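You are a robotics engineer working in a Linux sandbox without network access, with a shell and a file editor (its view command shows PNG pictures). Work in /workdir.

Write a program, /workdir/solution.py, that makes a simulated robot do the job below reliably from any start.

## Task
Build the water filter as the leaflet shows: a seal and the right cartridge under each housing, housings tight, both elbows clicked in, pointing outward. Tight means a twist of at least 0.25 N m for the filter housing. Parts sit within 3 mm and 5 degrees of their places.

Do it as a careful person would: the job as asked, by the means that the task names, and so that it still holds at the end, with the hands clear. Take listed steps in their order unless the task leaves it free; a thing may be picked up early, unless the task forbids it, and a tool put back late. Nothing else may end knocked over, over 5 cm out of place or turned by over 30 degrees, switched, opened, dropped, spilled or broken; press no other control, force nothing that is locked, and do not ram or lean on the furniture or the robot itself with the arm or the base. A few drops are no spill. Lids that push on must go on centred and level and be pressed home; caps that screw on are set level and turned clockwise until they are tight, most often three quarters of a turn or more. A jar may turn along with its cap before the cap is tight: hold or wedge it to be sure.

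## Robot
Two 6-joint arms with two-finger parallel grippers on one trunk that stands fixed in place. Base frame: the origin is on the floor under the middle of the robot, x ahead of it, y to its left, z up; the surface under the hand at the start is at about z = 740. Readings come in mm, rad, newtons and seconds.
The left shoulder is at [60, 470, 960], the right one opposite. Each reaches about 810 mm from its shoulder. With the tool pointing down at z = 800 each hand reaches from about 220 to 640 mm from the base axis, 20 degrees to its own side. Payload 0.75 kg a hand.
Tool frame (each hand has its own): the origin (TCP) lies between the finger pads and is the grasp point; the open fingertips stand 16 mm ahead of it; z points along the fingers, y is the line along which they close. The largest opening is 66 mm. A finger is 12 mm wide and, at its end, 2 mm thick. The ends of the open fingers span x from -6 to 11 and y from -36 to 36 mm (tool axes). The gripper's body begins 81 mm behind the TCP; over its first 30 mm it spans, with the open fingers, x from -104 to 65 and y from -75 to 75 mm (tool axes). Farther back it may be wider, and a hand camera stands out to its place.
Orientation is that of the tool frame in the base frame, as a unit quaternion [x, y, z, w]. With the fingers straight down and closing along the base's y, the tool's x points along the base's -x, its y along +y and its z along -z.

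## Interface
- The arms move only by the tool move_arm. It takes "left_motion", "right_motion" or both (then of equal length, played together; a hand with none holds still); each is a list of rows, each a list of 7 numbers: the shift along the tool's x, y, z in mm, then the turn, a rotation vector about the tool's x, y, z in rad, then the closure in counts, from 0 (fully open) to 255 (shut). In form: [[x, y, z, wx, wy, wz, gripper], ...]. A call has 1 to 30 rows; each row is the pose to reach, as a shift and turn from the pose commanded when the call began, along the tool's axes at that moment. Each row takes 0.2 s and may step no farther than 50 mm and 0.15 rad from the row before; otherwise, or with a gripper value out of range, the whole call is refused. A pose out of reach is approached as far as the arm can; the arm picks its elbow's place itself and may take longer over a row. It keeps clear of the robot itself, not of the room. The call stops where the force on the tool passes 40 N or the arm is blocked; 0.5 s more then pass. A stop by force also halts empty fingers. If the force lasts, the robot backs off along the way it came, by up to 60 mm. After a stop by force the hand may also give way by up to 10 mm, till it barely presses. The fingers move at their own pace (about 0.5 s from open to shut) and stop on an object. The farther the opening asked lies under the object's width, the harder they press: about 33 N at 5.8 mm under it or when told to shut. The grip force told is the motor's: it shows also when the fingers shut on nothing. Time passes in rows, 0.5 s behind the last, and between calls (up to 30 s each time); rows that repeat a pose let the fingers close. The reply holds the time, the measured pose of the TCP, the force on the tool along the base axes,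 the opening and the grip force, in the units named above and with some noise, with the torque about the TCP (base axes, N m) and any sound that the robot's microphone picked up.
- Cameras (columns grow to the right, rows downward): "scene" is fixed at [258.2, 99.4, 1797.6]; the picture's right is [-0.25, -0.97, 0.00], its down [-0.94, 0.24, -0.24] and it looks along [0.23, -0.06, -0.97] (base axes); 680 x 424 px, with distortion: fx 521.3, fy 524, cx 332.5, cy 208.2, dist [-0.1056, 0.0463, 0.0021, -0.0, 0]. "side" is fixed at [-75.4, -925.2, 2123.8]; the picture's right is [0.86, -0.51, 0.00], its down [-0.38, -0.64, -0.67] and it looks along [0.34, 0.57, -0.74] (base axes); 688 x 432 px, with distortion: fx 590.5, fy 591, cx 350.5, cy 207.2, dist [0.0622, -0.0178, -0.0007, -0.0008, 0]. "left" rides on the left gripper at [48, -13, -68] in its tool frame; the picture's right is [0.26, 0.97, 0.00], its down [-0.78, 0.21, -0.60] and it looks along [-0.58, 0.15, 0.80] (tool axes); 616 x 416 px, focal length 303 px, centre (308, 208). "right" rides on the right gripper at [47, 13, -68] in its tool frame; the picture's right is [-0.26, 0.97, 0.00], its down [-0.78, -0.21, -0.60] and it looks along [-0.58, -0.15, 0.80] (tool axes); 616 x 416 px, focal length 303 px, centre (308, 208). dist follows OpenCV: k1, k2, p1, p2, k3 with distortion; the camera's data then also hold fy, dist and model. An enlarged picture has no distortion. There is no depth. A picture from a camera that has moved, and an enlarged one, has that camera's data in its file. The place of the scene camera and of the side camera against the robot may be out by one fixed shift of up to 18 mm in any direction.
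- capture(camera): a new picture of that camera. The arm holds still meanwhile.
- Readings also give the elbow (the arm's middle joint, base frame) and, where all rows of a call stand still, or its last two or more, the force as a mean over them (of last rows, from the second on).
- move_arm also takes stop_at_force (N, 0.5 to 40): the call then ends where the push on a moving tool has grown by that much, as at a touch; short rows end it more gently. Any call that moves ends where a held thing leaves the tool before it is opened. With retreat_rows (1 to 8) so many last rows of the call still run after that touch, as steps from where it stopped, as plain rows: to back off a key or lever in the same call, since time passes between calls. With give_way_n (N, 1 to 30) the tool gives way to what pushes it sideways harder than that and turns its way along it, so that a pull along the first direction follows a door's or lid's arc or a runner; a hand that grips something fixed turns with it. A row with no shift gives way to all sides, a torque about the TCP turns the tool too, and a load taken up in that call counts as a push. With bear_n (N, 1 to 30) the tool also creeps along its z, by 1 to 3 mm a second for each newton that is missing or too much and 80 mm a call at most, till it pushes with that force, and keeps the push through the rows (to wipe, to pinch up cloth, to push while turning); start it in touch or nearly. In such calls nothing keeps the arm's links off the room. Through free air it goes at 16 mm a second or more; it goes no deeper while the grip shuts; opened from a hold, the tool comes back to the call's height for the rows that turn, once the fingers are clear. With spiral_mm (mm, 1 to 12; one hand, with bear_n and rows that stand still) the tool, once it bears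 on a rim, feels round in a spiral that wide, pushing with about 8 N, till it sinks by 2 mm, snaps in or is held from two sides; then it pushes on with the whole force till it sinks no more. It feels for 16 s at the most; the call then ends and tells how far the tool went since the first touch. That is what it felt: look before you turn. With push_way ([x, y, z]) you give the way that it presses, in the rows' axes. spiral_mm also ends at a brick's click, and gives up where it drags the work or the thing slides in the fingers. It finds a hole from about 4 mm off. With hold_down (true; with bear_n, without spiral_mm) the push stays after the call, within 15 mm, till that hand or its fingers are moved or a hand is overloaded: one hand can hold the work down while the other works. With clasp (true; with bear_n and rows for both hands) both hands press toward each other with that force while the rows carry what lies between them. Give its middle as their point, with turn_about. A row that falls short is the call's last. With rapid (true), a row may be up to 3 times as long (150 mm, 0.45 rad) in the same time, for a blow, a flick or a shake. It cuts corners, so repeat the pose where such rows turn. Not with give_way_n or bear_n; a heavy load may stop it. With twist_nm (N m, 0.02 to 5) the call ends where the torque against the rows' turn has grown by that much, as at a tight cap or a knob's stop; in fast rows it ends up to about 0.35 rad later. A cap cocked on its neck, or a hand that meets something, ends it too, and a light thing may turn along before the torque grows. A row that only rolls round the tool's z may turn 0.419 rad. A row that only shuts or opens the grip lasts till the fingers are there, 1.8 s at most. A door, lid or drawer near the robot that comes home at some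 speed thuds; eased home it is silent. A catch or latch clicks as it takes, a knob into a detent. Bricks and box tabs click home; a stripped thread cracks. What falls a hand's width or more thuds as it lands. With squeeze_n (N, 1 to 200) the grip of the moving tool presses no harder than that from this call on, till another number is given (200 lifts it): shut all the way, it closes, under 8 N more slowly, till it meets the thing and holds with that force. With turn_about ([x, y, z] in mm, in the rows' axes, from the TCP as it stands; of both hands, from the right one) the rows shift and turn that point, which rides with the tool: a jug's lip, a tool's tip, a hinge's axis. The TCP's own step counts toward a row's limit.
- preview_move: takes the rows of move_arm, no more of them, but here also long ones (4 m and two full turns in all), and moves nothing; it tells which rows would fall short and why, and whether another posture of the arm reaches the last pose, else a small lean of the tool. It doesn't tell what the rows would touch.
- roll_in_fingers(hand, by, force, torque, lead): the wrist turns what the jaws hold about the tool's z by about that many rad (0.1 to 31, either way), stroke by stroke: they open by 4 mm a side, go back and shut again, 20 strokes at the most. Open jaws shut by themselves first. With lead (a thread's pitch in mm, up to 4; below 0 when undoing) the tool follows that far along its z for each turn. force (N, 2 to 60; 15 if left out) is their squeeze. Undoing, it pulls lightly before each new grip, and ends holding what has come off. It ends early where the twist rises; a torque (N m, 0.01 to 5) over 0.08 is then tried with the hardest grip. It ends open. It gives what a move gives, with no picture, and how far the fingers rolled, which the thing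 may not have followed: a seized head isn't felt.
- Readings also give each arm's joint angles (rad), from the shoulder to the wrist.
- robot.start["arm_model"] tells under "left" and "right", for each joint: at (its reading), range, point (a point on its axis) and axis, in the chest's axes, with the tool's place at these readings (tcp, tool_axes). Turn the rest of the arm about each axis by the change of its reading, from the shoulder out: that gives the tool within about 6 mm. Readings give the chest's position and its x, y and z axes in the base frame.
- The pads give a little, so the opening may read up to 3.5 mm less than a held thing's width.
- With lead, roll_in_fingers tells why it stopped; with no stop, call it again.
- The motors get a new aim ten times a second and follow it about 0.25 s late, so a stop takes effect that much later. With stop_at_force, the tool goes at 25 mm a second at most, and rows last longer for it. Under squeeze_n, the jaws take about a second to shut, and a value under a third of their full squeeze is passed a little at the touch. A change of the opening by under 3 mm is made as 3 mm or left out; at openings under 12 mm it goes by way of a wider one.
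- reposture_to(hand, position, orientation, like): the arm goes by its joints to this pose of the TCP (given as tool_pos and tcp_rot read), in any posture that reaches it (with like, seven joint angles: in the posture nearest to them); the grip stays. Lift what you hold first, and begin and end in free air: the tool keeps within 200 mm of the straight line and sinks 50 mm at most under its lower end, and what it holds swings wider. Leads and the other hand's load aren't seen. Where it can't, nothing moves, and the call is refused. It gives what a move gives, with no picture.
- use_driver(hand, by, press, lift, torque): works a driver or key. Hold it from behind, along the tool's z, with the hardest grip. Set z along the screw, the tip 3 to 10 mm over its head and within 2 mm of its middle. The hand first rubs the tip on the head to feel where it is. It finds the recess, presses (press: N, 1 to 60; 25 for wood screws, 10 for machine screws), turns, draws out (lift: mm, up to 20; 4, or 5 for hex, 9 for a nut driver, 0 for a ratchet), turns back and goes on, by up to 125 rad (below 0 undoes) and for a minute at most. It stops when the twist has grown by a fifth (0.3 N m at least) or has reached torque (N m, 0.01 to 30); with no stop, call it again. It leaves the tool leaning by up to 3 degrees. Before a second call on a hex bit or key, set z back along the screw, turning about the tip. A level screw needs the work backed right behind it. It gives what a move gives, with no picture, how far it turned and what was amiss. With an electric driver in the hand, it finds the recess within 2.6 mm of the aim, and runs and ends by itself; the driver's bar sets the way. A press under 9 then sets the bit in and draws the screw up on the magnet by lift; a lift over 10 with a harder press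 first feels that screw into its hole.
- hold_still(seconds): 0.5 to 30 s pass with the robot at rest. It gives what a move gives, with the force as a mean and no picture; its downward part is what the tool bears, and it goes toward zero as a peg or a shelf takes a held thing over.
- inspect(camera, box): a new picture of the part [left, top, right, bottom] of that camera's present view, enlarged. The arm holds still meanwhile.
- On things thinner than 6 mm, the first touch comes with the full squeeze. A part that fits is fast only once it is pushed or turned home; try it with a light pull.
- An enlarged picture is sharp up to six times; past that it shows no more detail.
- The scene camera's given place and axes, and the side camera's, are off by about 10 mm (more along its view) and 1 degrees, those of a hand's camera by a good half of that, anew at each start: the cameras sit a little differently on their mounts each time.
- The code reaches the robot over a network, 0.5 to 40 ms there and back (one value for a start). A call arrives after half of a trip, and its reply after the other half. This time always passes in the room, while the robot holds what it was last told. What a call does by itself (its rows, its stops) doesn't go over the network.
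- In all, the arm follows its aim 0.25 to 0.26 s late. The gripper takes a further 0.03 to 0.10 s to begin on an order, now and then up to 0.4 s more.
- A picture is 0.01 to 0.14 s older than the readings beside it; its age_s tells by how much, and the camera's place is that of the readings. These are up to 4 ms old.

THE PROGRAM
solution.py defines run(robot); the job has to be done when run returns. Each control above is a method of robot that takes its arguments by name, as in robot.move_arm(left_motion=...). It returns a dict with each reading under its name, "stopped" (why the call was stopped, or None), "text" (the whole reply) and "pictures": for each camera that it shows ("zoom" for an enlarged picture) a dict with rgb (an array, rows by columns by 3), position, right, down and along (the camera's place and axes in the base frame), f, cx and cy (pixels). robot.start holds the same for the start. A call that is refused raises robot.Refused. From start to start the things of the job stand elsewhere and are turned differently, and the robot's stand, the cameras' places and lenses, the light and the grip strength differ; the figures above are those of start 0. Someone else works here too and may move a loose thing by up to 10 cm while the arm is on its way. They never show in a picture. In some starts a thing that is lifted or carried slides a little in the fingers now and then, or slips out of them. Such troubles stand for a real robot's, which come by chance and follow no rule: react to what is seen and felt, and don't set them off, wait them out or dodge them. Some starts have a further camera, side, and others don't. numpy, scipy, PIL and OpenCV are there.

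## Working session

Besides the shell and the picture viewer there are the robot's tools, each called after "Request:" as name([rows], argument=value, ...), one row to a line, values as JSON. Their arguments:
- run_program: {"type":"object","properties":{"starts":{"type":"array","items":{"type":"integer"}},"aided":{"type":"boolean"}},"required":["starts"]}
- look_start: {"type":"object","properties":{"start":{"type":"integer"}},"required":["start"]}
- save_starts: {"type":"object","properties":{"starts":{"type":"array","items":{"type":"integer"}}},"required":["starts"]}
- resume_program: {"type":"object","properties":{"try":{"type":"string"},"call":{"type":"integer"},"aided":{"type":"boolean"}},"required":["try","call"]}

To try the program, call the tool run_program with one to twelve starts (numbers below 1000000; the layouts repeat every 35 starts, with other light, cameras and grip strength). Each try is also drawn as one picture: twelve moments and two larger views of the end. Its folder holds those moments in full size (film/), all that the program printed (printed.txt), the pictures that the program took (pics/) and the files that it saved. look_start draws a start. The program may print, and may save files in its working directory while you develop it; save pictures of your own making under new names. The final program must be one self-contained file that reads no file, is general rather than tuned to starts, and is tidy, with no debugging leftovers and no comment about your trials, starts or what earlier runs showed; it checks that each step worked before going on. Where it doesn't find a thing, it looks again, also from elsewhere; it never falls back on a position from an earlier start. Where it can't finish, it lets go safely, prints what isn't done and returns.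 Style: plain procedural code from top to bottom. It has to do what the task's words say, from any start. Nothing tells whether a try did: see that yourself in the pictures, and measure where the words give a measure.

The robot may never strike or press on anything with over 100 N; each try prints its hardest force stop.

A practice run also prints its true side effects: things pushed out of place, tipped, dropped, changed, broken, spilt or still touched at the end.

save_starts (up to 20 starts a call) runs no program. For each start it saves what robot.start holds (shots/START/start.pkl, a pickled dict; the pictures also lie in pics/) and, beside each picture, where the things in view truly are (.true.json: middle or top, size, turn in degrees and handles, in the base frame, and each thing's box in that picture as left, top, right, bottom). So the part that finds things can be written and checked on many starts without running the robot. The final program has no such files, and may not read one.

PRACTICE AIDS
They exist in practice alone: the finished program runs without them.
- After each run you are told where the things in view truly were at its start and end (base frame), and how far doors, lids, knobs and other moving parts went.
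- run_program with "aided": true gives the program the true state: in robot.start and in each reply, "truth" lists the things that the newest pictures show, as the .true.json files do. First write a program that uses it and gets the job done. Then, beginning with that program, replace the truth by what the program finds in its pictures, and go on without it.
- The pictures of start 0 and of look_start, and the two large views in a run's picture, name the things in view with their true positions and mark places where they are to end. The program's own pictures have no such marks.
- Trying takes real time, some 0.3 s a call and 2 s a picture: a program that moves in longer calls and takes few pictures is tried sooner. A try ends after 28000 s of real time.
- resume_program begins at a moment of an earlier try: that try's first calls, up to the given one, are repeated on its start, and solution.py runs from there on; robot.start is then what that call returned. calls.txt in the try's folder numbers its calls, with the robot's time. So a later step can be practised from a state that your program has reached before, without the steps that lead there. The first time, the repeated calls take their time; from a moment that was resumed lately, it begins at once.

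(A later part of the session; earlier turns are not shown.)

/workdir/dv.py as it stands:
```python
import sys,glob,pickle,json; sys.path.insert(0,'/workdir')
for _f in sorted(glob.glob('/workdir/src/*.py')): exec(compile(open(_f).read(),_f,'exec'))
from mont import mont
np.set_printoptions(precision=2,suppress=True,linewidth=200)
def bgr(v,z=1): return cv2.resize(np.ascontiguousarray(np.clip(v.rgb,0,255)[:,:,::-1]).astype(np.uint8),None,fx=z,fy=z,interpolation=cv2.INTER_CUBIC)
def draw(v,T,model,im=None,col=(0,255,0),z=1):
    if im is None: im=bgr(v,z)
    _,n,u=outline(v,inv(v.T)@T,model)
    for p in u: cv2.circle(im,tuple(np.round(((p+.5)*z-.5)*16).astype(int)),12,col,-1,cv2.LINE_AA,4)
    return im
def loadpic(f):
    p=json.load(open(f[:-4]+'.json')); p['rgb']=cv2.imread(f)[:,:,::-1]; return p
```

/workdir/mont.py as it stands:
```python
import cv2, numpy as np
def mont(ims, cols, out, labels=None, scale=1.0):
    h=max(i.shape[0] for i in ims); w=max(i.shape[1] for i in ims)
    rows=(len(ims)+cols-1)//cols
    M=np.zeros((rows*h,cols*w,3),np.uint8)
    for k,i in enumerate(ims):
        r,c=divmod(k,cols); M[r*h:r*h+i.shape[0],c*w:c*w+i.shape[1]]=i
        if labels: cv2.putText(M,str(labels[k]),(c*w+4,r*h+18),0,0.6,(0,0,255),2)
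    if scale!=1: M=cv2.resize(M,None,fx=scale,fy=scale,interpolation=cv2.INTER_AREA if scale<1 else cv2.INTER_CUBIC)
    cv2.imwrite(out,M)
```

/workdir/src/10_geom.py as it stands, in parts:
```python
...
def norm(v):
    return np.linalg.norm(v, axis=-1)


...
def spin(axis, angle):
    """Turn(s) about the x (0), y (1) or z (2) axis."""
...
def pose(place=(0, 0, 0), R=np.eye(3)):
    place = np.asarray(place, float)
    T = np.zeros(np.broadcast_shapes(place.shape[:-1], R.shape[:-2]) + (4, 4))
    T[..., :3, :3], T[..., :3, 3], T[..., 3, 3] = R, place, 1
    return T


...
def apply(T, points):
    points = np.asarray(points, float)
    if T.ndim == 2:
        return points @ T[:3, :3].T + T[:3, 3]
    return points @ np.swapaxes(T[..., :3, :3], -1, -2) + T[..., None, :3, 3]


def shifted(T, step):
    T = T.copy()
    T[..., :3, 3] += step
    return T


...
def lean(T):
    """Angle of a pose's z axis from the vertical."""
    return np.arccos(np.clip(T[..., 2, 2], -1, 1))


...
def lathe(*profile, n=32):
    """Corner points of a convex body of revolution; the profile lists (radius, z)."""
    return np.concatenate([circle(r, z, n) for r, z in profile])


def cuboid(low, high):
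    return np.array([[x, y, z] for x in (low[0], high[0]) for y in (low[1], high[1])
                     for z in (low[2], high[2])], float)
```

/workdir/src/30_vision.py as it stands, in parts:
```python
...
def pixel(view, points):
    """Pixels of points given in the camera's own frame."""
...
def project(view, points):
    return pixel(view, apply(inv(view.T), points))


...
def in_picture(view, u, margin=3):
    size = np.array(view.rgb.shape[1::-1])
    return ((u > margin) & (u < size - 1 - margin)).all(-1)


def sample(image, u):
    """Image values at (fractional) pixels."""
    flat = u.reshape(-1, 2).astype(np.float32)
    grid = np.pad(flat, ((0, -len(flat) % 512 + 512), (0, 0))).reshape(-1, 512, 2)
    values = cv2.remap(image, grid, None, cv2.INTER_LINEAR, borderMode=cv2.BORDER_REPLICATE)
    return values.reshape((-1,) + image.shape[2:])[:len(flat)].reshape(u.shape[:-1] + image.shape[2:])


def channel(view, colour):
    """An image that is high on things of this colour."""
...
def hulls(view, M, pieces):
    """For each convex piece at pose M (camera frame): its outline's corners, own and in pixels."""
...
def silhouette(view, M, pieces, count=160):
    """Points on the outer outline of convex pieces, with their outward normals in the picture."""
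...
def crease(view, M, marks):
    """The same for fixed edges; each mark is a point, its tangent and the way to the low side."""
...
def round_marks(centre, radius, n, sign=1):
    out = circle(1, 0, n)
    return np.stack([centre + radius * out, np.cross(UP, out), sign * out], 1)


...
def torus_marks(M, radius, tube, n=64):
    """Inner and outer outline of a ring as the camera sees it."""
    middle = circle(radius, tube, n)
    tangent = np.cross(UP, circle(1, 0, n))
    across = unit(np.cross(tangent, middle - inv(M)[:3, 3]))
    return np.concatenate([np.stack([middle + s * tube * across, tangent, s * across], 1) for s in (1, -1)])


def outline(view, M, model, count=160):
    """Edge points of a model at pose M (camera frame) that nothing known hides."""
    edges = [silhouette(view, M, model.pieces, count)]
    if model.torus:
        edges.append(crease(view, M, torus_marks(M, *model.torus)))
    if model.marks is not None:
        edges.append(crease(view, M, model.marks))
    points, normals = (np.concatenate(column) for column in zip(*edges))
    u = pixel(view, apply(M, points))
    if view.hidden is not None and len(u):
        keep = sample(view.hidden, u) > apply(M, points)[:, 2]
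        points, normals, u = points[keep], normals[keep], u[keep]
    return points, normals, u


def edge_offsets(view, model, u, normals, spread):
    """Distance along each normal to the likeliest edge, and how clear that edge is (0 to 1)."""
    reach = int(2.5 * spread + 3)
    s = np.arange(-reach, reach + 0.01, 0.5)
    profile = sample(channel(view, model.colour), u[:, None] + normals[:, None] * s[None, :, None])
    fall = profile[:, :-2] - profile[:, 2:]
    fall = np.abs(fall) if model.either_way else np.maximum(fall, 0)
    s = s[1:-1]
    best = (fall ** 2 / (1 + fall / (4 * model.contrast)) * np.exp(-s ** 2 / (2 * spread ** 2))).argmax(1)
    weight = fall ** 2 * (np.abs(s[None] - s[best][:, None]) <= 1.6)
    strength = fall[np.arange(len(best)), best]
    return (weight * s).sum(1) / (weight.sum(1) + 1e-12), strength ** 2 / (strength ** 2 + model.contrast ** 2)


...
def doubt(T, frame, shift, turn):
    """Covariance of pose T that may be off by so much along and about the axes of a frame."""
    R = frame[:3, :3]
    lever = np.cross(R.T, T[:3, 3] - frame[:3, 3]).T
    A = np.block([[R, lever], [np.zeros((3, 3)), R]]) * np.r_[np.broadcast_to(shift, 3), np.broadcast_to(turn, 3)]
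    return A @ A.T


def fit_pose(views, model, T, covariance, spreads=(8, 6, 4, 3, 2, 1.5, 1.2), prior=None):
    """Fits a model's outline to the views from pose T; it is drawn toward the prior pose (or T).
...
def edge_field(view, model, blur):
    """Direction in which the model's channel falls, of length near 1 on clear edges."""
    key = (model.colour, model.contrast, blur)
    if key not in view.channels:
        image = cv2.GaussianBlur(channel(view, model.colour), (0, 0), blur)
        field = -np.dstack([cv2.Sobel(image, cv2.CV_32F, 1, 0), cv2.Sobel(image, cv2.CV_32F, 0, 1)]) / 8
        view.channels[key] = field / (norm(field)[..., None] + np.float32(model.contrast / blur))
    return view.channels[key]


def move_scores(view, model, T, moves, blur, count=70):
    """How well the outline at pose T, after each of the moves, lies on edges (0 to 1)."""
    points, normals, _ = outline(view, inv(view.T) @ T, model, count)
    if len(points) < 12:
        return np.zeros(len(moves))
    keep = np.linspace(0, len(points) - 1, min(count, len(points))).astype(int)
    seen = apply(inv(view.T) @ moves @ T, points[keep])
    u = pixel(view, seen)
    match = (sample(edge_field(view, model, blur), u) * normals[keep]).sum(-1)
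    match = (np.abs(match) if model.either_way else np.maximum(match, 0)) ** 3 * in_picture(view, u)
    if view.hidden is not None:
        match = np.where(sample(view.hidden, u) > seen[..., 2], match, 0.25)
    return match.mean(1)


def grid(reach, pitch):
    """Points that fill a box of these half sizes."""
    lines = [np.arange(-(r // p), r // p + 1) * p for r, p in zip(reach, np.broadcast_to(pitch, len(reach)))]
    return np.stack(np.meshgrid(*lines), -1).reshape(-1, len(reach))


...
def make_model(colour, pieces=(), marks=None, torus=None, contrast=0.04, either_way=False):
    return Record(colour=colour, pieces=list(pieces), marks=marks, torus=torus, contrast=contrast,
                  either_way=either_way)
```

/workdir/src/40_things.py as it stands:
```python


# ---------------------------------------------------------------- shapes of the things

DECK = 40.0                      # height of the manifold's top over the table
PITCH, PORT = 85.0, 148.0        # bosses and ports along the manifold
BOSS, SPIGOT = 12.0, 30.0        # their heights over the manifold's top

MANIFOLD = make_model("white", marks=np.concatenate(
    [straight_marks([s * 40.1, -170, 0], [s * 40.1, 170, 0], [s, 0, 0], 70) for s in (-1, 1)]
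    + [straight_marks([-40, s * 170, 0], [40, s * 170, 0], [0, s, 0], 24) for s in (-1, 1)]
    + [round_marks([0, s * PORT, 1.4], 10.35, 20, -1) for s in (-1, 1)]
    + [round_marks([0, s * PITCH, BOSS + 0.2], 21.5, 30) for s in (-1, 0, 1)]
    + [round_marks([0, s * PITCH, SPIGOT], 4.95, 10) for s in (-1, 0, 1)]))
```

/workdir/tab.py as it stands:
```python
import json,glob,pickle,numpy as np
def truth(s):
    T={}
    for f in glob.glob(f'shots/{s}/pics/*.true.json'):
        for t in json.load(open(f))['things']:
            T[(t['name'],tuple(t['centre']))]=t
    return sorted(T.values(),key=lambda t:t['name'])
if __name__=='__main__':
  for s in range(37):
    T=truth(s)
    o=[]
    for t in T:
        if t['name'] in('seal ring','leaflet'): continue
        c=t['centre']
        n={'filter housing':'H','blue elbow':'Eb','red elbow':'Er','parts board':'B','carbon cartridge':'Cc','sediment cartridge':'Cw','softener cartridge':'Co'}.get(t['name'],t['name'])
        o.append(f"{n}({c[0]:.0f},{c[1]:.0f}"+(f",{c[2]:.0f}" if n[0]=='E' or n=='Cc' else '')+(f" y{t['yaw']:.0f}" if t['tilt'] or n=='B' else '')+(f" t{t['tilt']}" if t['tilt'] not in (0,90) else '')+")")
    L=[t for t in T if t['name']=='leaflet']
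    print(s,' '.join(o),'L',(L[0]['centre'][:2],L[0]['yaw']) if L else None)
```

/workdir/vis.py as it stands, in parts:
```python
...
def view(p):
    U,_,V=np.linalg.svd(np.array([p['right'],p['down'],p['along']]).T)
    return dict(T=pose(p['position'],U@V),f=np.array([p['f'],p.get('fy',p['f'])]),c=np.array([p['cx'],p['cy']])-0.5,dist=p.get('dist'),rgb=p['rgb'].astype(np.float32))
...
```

View /workdir/v/a.png

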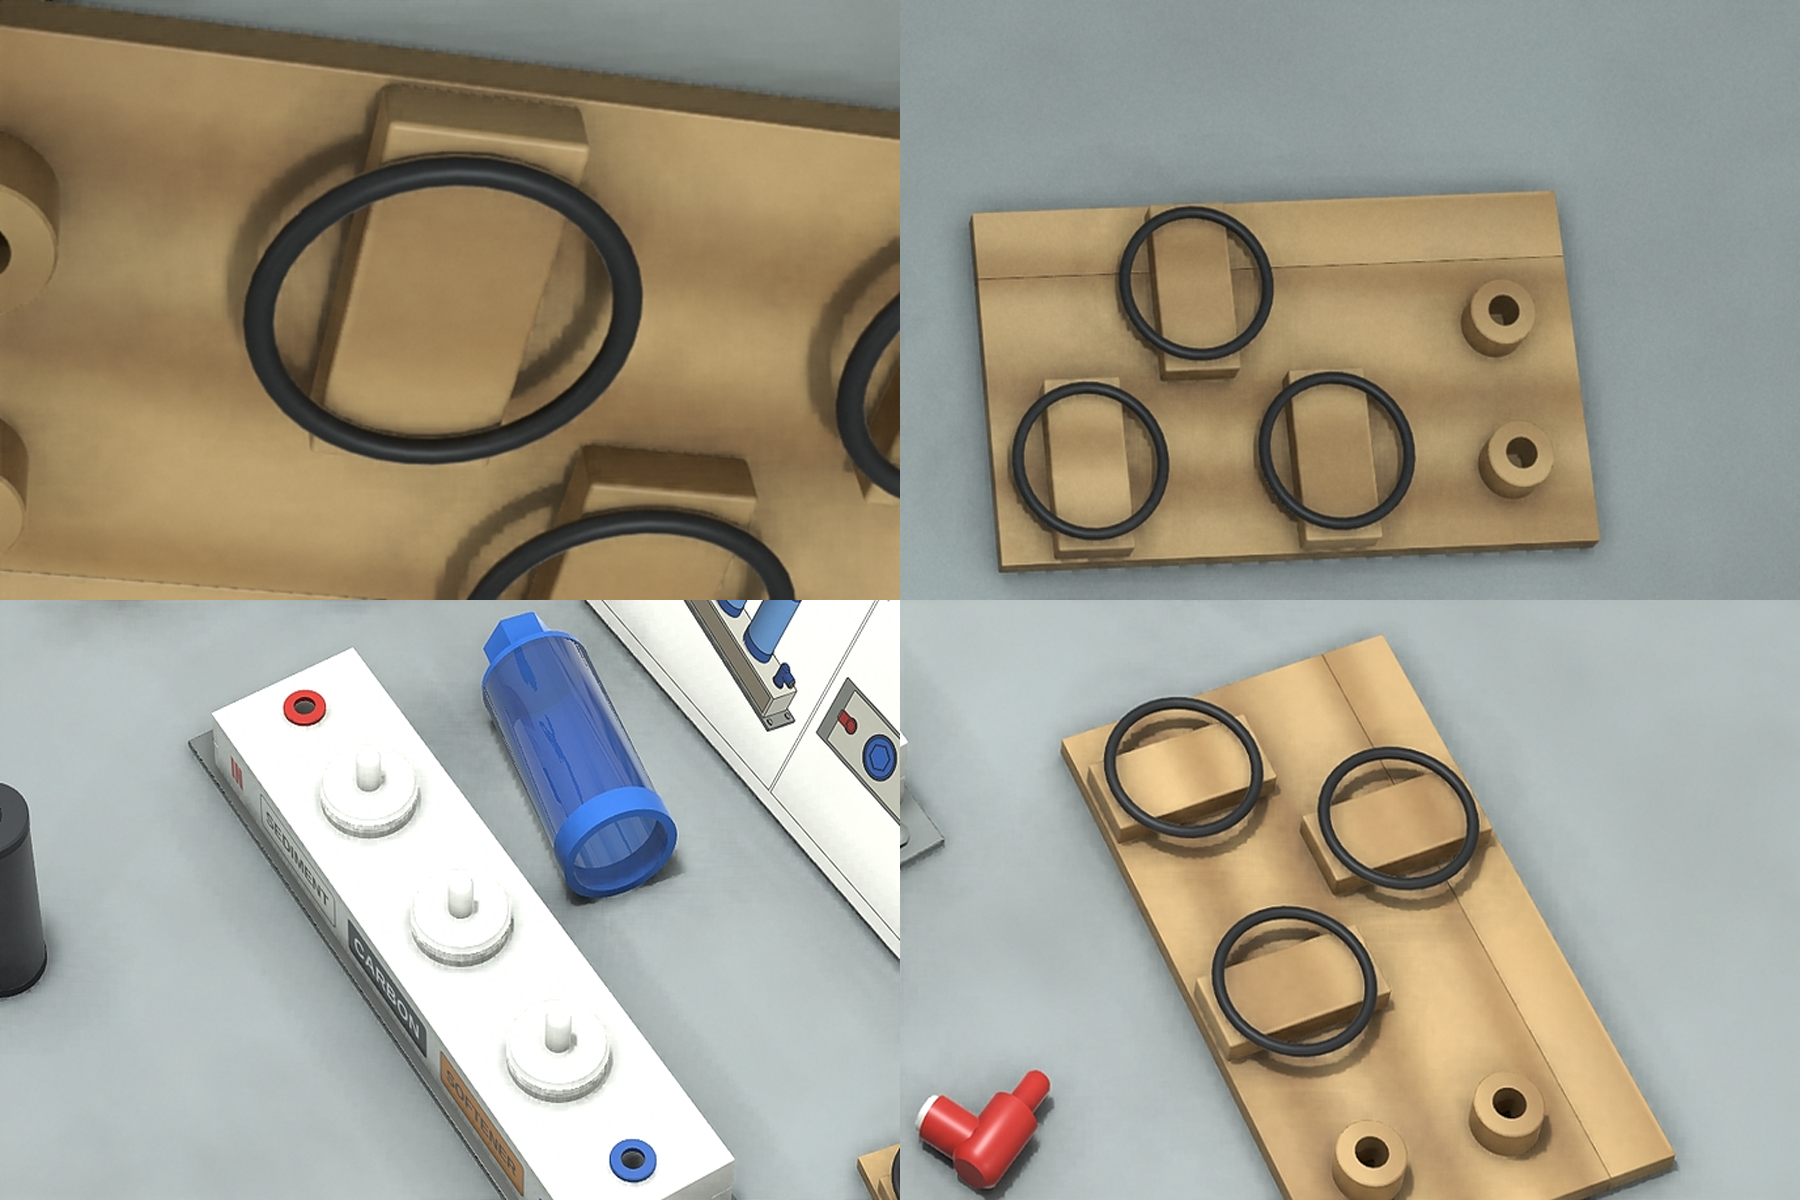

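```bash
cd /workdir && cat >> src/40_things.py <<'E'


def block(low, high, T=np.eye(4), is_round=False):
    """A box that takes up room; a round one is a cylinder about its z axis."""
    low, high = np.array(low, float), np.array(high, float)
    return Record(T=T @ pose((low + high) / 2), half=(high - low) / 2, is_round=is_round)


def drum(radius, bottom, top, T=np.eye(4)):
    return block([-radius, -radius, bottom], [radius, radius, top], T, True)


def resting(R, middle, height, turns):
    """Poses with the middle over the origin and this far above the table, turned all ways."""
    lying = pose([0, 0, TABLE + height], R) @ pose(-np.array(middle, float))
    return [pose(R=spin(2, angle)) @ lying for angle in turns]


def fan(count, span=2 * np.pi):
    return np.arange(count) * span / count


def make_kind(name, model, blocks, middle, rests, level, pitch):
    """level: how far its colour channel stands out; pitch: step of the search for it."""
    return Record(name=name, model=model, blocks=blocks, middle=np.array(middle, float), rests=rests,
                  level=level, pitch=pitch)


def cartridge_kind(name, colour, level):
    marks = np.concatenate([round_marks([0, 0, 102], 8.2, 14, -1)]) if colour != "black" else None
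    model = make_model(colour, [lathe((20.9, 0), (20.9, 102))], marks, either_way=colour == "white")
    rests = resting(np.eye(3), [0, 0, 51], 51, [0]) + resting(spin(1, np.pi / 2), [0, 0, 51], 21, fan(24))
    return make_kind(name, model, [drum(21, 0, 102)], [0, 0, 51], rests, level, 4)


def elbow_kind(colour):
    branch = pose([0, 0, 18.1], spin(1, np.pi / 2))
    model = make_model(colour, [lathe((3.25, -15.7), (4.7, -13.7), (4.7, 0), n=20),
                                lathe((9, 0), (9, 24.9), (6.3, 28), n=24),
                                apply(branch, lathe((7.85, 0), (7.85, 22), n=24))], contrast=0.06)
    blocks = [drum(4.7, -15.7, 0), drum(9, 0, 28), drum(7.85, 0, 25, branch)]
    rests = [T for s in (1, -1) for T in resting(spin(0, s * np.pi / 2), [4, 0, 12], 9, fan(24))]
    return make_kind(colour + " elbow", model, blocks, [4, 0, 12], rests, 0.25, 2.5)


HOUSING = make_kind(
    "housing",
    make_model("blue", [lathe((29, 0), (29, 14)), lathe((27.6, 14), (27.6, 117.4), (20.4, 122)),
                        lathe((17.4, 122), (17.4, 142), n=6)], contrast=0.06),
    [drum(29, 0, 14), drum(27.6, 14, 121), drum(17.4, 121, 142)], [0, 0, 65],
    resting(np.eye(3), [0, 0, 65], 65, [0]) + resting(spin(1, 1.584), [0, 0, 65], 28.3, fan(36)), 0.25, 5)
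SEAL = make_kind("seal", make_model("black", torus=(26.3, 2.0), contrast=0.08), [drum(28.3, 0, 4)], [0, 0, 2],
                 [pose([0, 0, TABLE + z]) for z in (0, 18, DECK)], 0.35, 2)
CARTRIDGES = [cartridge_kind("sediment cartridge", "white", 0.15), cartridge_kind("carbon cartridge", "black", 0.25),
              cartridge_kind("softener cartridge", "orange", 0.4)]
ELBOWS = [elbow_kind("red"), elbow_kind("blue")]
BOARD = make_kind(
    "board", make_model("orange", [cuboid([-110, -65, 0], [110, 65, 7])]),
    [block([-110, -65, 0], [110, 65, 8])] + [drum(12, 0, 21, pose([85, y, 0])) for y in (-27, 27)]
    + [block([x - 14, y - 31, 0], [x + 14, y + 31, 18]) for x, y in ((-77, -32), (13, -32), (-32, 31))],
    [0, 0, 0], resting(np.eye(3), [0, 0, 0], 0, fan(36, np.pi) - np.pi), 0.25, 6)
LEAFLET = make_kind(
    "leaflet", make_model("white", [np.array([[0, s * 210, 0] for s in (-1, 1)]
                                             + [[149, s * 210, 265] for s in (-1, 1)], float)]),
    [block([0, -210, 0], [90, 210, 304], pose(R=spin(1, 0.512)))],
    [40, 0, 70], resting(np.eye(3), [40, 0, 70], 70, np.radians(np.arange(-20, 21, 2))), 0.15, 6)
BASE = make_kind(
    "manifold", MANIFOLD,
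    [block([-40, -170, -DECK], [40, 170, 0]), block([-46, -190, -DECK], [46, 190, 4 - DECK])]
    + [drum(r, 0, h, pose([0, y, 0])) for y in (-PITCH, 0, PITCH) for r, h in ((23, BOSS), (6, SPIGOT))],
    [0, 0, 0], resting(np.eye(3), [0, 0, 0], DECK, np.radians(np.arange(-20, 21, 2))), 0.15, 4)
PARTS = [HOUSING] * 3 + CARTRIDGES + ELBOWS + [SEAL] * 3


def middle(thing):
    return apply(thing.T, thing.kind.middle)


# ---------------------------------------------------------------- finding things

def hide_behind(view, T, pieces):
    """Notes in the view that these convex pieces hide what lies behind them."""
    if view.hidden is None:
        view.hidden = np.full(view.rgb.shape[:2], 1e4, np.float32)
    for _, u, depth in hulls(view, inv(view.T) @ T, pieces):
        mask = np.zeros(view.hidden.shape, np.uint8)
        corners = np.clip(u, -5000, 5000).round().astype(np.int32)
        cv2.fillConvexPoly(mask, corners, 1)
        cv2.polylines(mask, [corners], True, 1, 5)
        view.hidden[(mask > 0) & (view.hidden > depth.min())] = depth.min()


def rest_doubt(kind, T, across):
    """How a thing that rests somewhere may be off: mostly along its support."""
    centre = pose(apply(T, kind.middle))
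    if kind in ELBOWS:
        return doubt(T, centre, [across, across, 3], [0.12, 0.12, 0.2])
    return doubt(T, centre, [across, across, 1.5], [0.006, 0.006, 0.15]) + doubt(T, T, 0, [0, 0, 0.3 * (kind is HOUSING)])


def scan(view, kind, centre, reach, count=6):
    """Fits of a kind of thing at rest within reach (x, y) of the centre, the best first."""
    pixels_per_mm = view.f[0] / norm(view.T[:3, 3] - np.r_[centre[:2], TABLE])
    image = channel(view, kind.model.colour)
    marked = (image - np.median(image[::8, ::8]) > kind.level).astype(np.uint8)
    marked = cv2.dilate(marked, np.ones((int(40 * pixels_per_mm) + 1,) * 2, np.uint8))
    spots = grid((*reach, 0), kind.pitch) + np.r_[centre[:2], 0]
    u = project(view, spots + apply(kind.rests[0], kind.middle))
    spots = spots[in_picture(view, u) & (sample(marked, u) > 0)]
    cells, cell = np.unique(np.round(spots / 60) * 60, axis=0, return_inverse=True)
    blur = round(max(0.8, 0.4 * kind.pitch * pixels_per_mm), 1)
    found = []
    for k, place in enumerate(cells):
        moves = pose(spots[cell.ravel() == k] - place)
        for rest in kind.rests:
            scores = move_scores(view, kind.model, shifted(rest, place), moves, blur, 48)
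            found.append((scores.max(), moves[scores.argmax()] @ shifted(rest, place)))
    fits, tried = [], []
    for score, T in sorted(found, key=lambda item: -item[0])[:200]:
        if len(tried) < count and all(norm(apply(T, kind.middle) - apply(S, kind.middle)) > 20
                                      or T[:3, 2] @ S[:3, 2] < 0.9 for S in tried):
            tried.append(T)
            fit = fit_pose([view], kind.model, T, rest_doubt(kind, T, 6), blur * np.array([2, 1.5, 1, 1]) + 0.4)
            fit.score = move_scores(view, kind.model, fit.T, np.eye(4)[None], 0.8, 200)[0]
            fits.append(fit)
    return sorted(fits, key=lambda fit: -fit.score)
E
cat > t13.py <<'E'
from dv import *
import time
from tab import truth
def test(f,s):
    v=pickle.load(open(f,'rb')); v.rgb=v.rgb.astype(np.float32); t0=time.time()
    r=scan(v,BASE,[500,0],(130,220),2)[0]; T=r.T
    r=fit_pose([v],MANIFOLD,T,doubt(T,v.T,15,.015),(4,3,2,1.5,1.2,1.2)); v.T=T@inv(r.T)@v.T; print('man',T[:3,3],r.share,round(time.time()-t0,1))
    im=draw(v,T,MANIFOLD)
    for kind in [LEAFLET,BOARD]+PARTS:
        t0=time.time(); fits=scan(v,kind,T[:3,3]+[60,0,0],(360,640)); b=fits[0]
        other=[f.score for f in fits if norm(f.T[:3,3]-b.T[:3,3])>30]
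        print(kind.name,apply(b.T,kind.middle),'score %.2f share %.2f'%(b.score,b.share),np.array([f.score for f in fits[1:]]),round(time.time()-t0,1))
        draw(v,b.T,kind.model,im,(0,0,255)); 
        if kind is not BOARD: hide_behind(v,b.T,kind.model.pieces or [lathe((28.3,2),(28.3,4))])
    return im
mont([test(f'runs/010_start{s}/tv.pkl',s) for s in(0,25)],2,'v/a.png',scale=.8)
E
python t13.py
```

```text
man [470.76  15.92 778.67] 1.0 0.9
leaflet [690.36  73.64 810.78] score 0.39 share 1.00 [0.23 0.22 0.2  0.18 0.17] 1.2
board [ 611.85 -284.95  738.48] score 0.22 share 1.00 [0.1  0.09 0.   0.   0.  ] 1.4
housing [560.38 275.73 804.86] score 0.18 share 0.98 [0. 0. 0. 0. 0.] 2.1
housing [560.76 275.92 805.  ] score 0.00 share 0.00 [0. 0. 0. 0. 0.] 1.9
housing [560.76 275.92 805.  ] score 0.00 share 0.00 [0. 0. 0. 0. 0.] 1.9
sediment cartridge [341.69 429.56 790.76] score 0.25 share 0.97 [0.23 0.19 0.15 0.   0.  ] 2.1
carbon cartridge [571.12 271.69 761.  ] score 0.00 share 0.00 [0. 0. 0. 0. 0.] 3.3
softener cartridge [457.38 324.83 790.97] score 0.30 share 0.92 [0.15 0.11 0.11 0.11 0.09] 0.4
red elbow [450.75 318.44 749.  ] score 0.00 share 0.00 [0. 0. 0. 0. 0.] 2.1
blue elbow [563.22 243.46 749.  ] score 0.00 share 0.00 [0. 0. 0. 0. 0.] 4.1
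seal [455.45 327.73 760.  ] score 0.00 share 0.00 [0. 0. 0. 0. 0.] 0.8
seal [341.85 441.88 742.  ] score 0.00 share 0.00 [0. 0. 0. 0. 0.] 0.8
seal [341.63 437.94 782.  ] score 0.00 share 0.00 [0. 0. 0. 0. 0.] 0.8
man [ 448.54 -112.55  778.67] 1.0 0.5
leaflet [ 703.79 -189.19  810.04] score 0.39 share 1.00 [0.2  0.2  0.19 0.18 0.17] 1.1
board [ 742.54 -292.55  740.  ] score 0.00 share 0.00 [0. 0. 0. 0. 0.] 0.9
housing [ 688.54 -327.55  768.3 ] score 0.00 share 0.00 [0. 0. 0. 0. 0.] 1.9
housing [ 688.54 -327.55  768.3 ] score 0.00 share 0.00 [0. 0. 0. 0. 0.] 2.0
housing [ 688.54 -327.55  768.3 ] score 0.00 share 0.00 [0. 0. 0. 0. 0.] 2.3
sediment cartridge [484.83 250.08 790.9 ] score 0.27 share 0.96 [0.24 0.24 0.23 0.19 0.18] 2.2
carbon cartridge [257.5   43.43 791.25] score 0.32 share 1.00 [0. 0. 0. 0. 0.] 3.7
softener cartridge [395.76 232.61 791.13] score 0.29 share 0.90 [0. 0. 0. 0. 0.] 0.5
red elbow [451.02 252.44 749.  ] score 0.00 share 0.00 [0. 0. 0. 0. 0.] 1.9
blue elbow [ 688.54 -272.55  749.  ] score 0.00 share 0.00 [0. 0. 0. 0. 0.] 5.0
seal [ 570.34 -442.49  759.87] score 0.27 share 0.98 [0.27 0.26 0.01 0.   0.  ] 1.2
seal [ 506.98 -398.72  759.94] score 0.27 share 1.00 [0.26 0.01 0.   0.   0.  ] 1.1
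seal [ 508.51 -488.65  759.89] score 0.26 share 0.97 [0.01 0.   0.   0.   0.  ] 1.1
```

View /workdir/v/a.png

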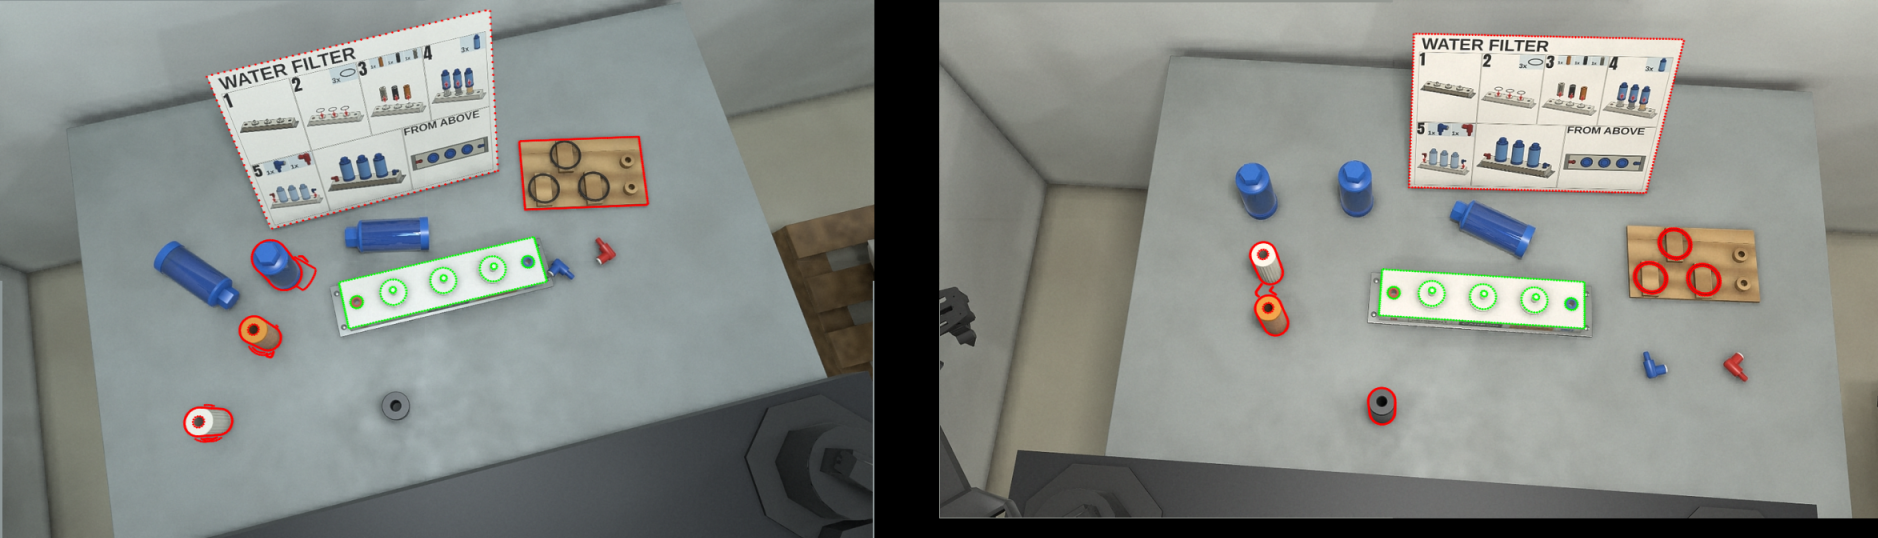

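```bash
cd /workdir && python - <<'E'
s=open('src/30_vision.py').read()
s=s.replace("np.float32(model.contrast / blur))","np.float32(0.25 * model.contrast / (blur + 0.5)))")
s=s.replace('''    if view.hidden is not None:
        match = np.where(sample(view.hidden, u) > seen[..., 2], match, 0.25)
    return match.mean(1)
''','''    if view.hidden is None:
        return match.mean(1)
    shown = sample(view.hidden, u) > seen[..., 2]
    return (match * shown).sum(1) / np.where(shown, 1, 0.3).sum(1)
''')
s=s.replace("points, normals, _ = outline(view, inv(view.T) @ T, model, count)\n    if len(points) < 12:\n        return np.zeros(len(moves))","points, normals = edges(view, inv(view.T) @ T, model, count)\n    if len(points) < 12:\n        return np.zeros(len(moves))")
a=s.index('def outline'); b=s.index('def edge_offsets')
s=s[:a]+'''def edges(view, M, model, count):
    """Edge points of a model at pose M (camera frame), and their normals in the picture."""
    found = [silhouette(view, M, model.pieces, count)]
    if model.torus:
        found.append(crease(view, M, torus_marks(M, *model.torus)))
    if model.marks is not None:
        found.append(crease(view, M, model.marks))
    return [np.concatenate(column) for column in zip(*found)]


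def outline(view, M, model):
    """The edge points that nothing known hides, with their normals and pixels."""
    points, normals = edges(view, M, model, 160)
    u = pixel(view, apply(M, points))
    if view.hidden is not None and len(u):
        keep = sample(view.hidden, u) > apply(M, points)[:, 2]
        points, normals, u = points[keep], normals[keep], u[keep]
    return points, normals, u


'''+s[b:]
open('src/30_vision.py','w').write(s)
E
sed -i 's/\[0\]; T=r.T$/[0]; T=pose([*r.T[:2,3],780],spin(2,heading(r.T[:3,0])))/' t13.py; python t13.py
```

```text
man [470.77  16.39 780.  ] 1.0 0.8
leaflet [690.84  73.96 811.31] score 0.84 share 1.00 [0.52 0.5  0.48 0.48 0.43] 1.2
board [ 612.25 -284.83  738.51] score 0.74 share 1.00 [0.41 0.36 0.36 0.28 0.28] 1.5
housing [560.9  276.44 804.88] score 0.66 share 0.98 [0.64 0.62 0.48 0.46 0.42] 2.2
housing [586.2  417.55 767.99] score 0.64 share 1.00 [0.62 0.48 0.46 0.42 0.35] 1.9
housing [575.21  81.84 768.51] score 0.62 share 0.99 [0.45 0.42 0.3  0.25 0.2 ] 2.0
sediment cartridge [341.84 430.65 790.68] score 0.67 share 0.97 [0.49 0.47 0.47 0.43 0.37] 2.8
carbon cartridge [537.73  71.55 760.99] score 0.46 share 0.66 [0.46 0.41 0.41 0.39 0.39] 3.5
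softener cartridge [457.72 325.63 790.99] score 0.77 share 0.93 [0.37 0.34 0.34 0.32 0.26] 0.6
red elbow [ 458.25 -275.39  748.53] score 0.61 share 0.89 [0.61 0.41 0.29 0.28 0.26] 3.5
blue elbow [ 448.78 -188.25  748.57] score 0.52 share 0.83 [0.37 0.34 0.32 0.26 0.23] 5.6
seal [ 600.48 -207.44  742.28] score 0.73 share 1.00 [0.73 0.71 0.63 0.62 0.6 ] 1.1
seal [ 594.93 -202.27  759.8 ] score 0.73 share 1.00 [0.73 0.71 0.63 0.62 0.6 ] 1.1
seal [ 646.85 -258.53  759.77] score 0.73 share 0.98 [0.71 0.63 0.62 0.6  0.22] 1.1
man [ 448.54 -112.55  780.  ] 1.0 0.5
leaflet [ 704.34 -189.14  810.72] score 0.84 share 1.00 [0.5  0.49 0.44 0.44 0.36] 1.2
board [ 542.63 -476.58  739.37] score 0.74 share 1.00 [0.42 0.39 0.38 0.31 0.28] 1.1
housing [624.66 110.01 804.93] score 0.67 share 0.97 [0.67 0.64 0.42 0.33 0.32] 2.0
housing [610.62 279.18 805.  ] score 0.67 share 0.98 [0.64 0.42 0.33 0.32 0.32] 2.0
housing [ 579.7  -130.73  768.43] score 0.64 share 0.99 [0.42 0.33 0.32 0.22 0.22] 2.1
sediment cartridge [484.85 250.33 790.92] score 0.68 share 0.95 [0.5  0.49 0.46 0.46 0.46] 2.4
carbon cartridge [257.5   43.36 791.25] score 0.78 share 1.00 [0.52 0.52 0.4  0.38 0.38] 3.6
softener cartridge [395.71 232.79 791.14] score 0.76 share 0.90 [0.34 0.33 0.33 0.28 0.24] 0.6
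red elbow [ 364.93 -537.63  748.38] score 0.71 share 1.00 [0.43 0.38 0.33 0.32 0.24] 2.9
blue elbow [ 354.82 -401.16  748.27] score 0.69 share 1.00 [0.41 0.36 0.34 0.32 0.23] 5.0
seal [ 513.35 -404.22  742.27] score 0.76 share 1.00 [0.76 0.76 0.74 0.74 0.73] 1.0
seal [ 507.75 -399.27  759.97] score 0.76 share 1.00 [0.76 0.76 0.74 0.74 0.73] 1.0
seal [ 577.62 -448.57  742.21] score 0.76 share 0.98 [0.76 0.74 0.74 0.73 0.73] 1.0
```

```bash
cd /workdir && python - <<'E'
from dv import *
v=pickle.load(open('runs/010_start0/tv.pkl','rb')); v.rgb=v.rgb.astype(np.float32)
k=CARTRIDGES[1]
for f in scan(v,k,[290,130],(60,60)): print(apply(f.T,k.middle),f.score,f.share,lean(f.T))
f=scan(v,k,[290,130],(60,60))[0]; u=project(v,f.T[:3,3]).astype(int)
im=draw(v,f.T,k.model,z=6)[u[1]*6-200:u[1]*6+200,u[0]*6-200:u[0]*6+200]; cv2.imwrite('v/a.png',im)
print(v.rgb[u[1],u[0]-25:u[0]+25:2,1],np.median(v.rgb,(0,1)))
E
```

```text
[294.42 139.47 791.01] 0.5920487996230407 1.0 0.003951235019745378
[294.58 115.8  761.01] 0.16970822159653834 0.20300751879699247 1.5707554703773479
[294.56 115.7  761.01] 0.16940937116423185 0.21052631578947367 1.5708308041489683
[303.17 169.85 761.01] 0.16134368824736875 0.2356687898089172 1.5708335068668
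[320.26 157.42 761.  ] 0.16127580887754334 0.24778761061946902 1.57080074155839
[303.16 169.89 761.01] 0.15967882677088488 0.2484076433121019 1.5707606481029321
[138. 127. 116.  77. 124. 121. 125. 126.  94.  21.  61.  67.  63.  60.  59.  66. 131. 129. 128. 133.  89. 147. 147. 152. 155.] [140. 150. 150.]
```

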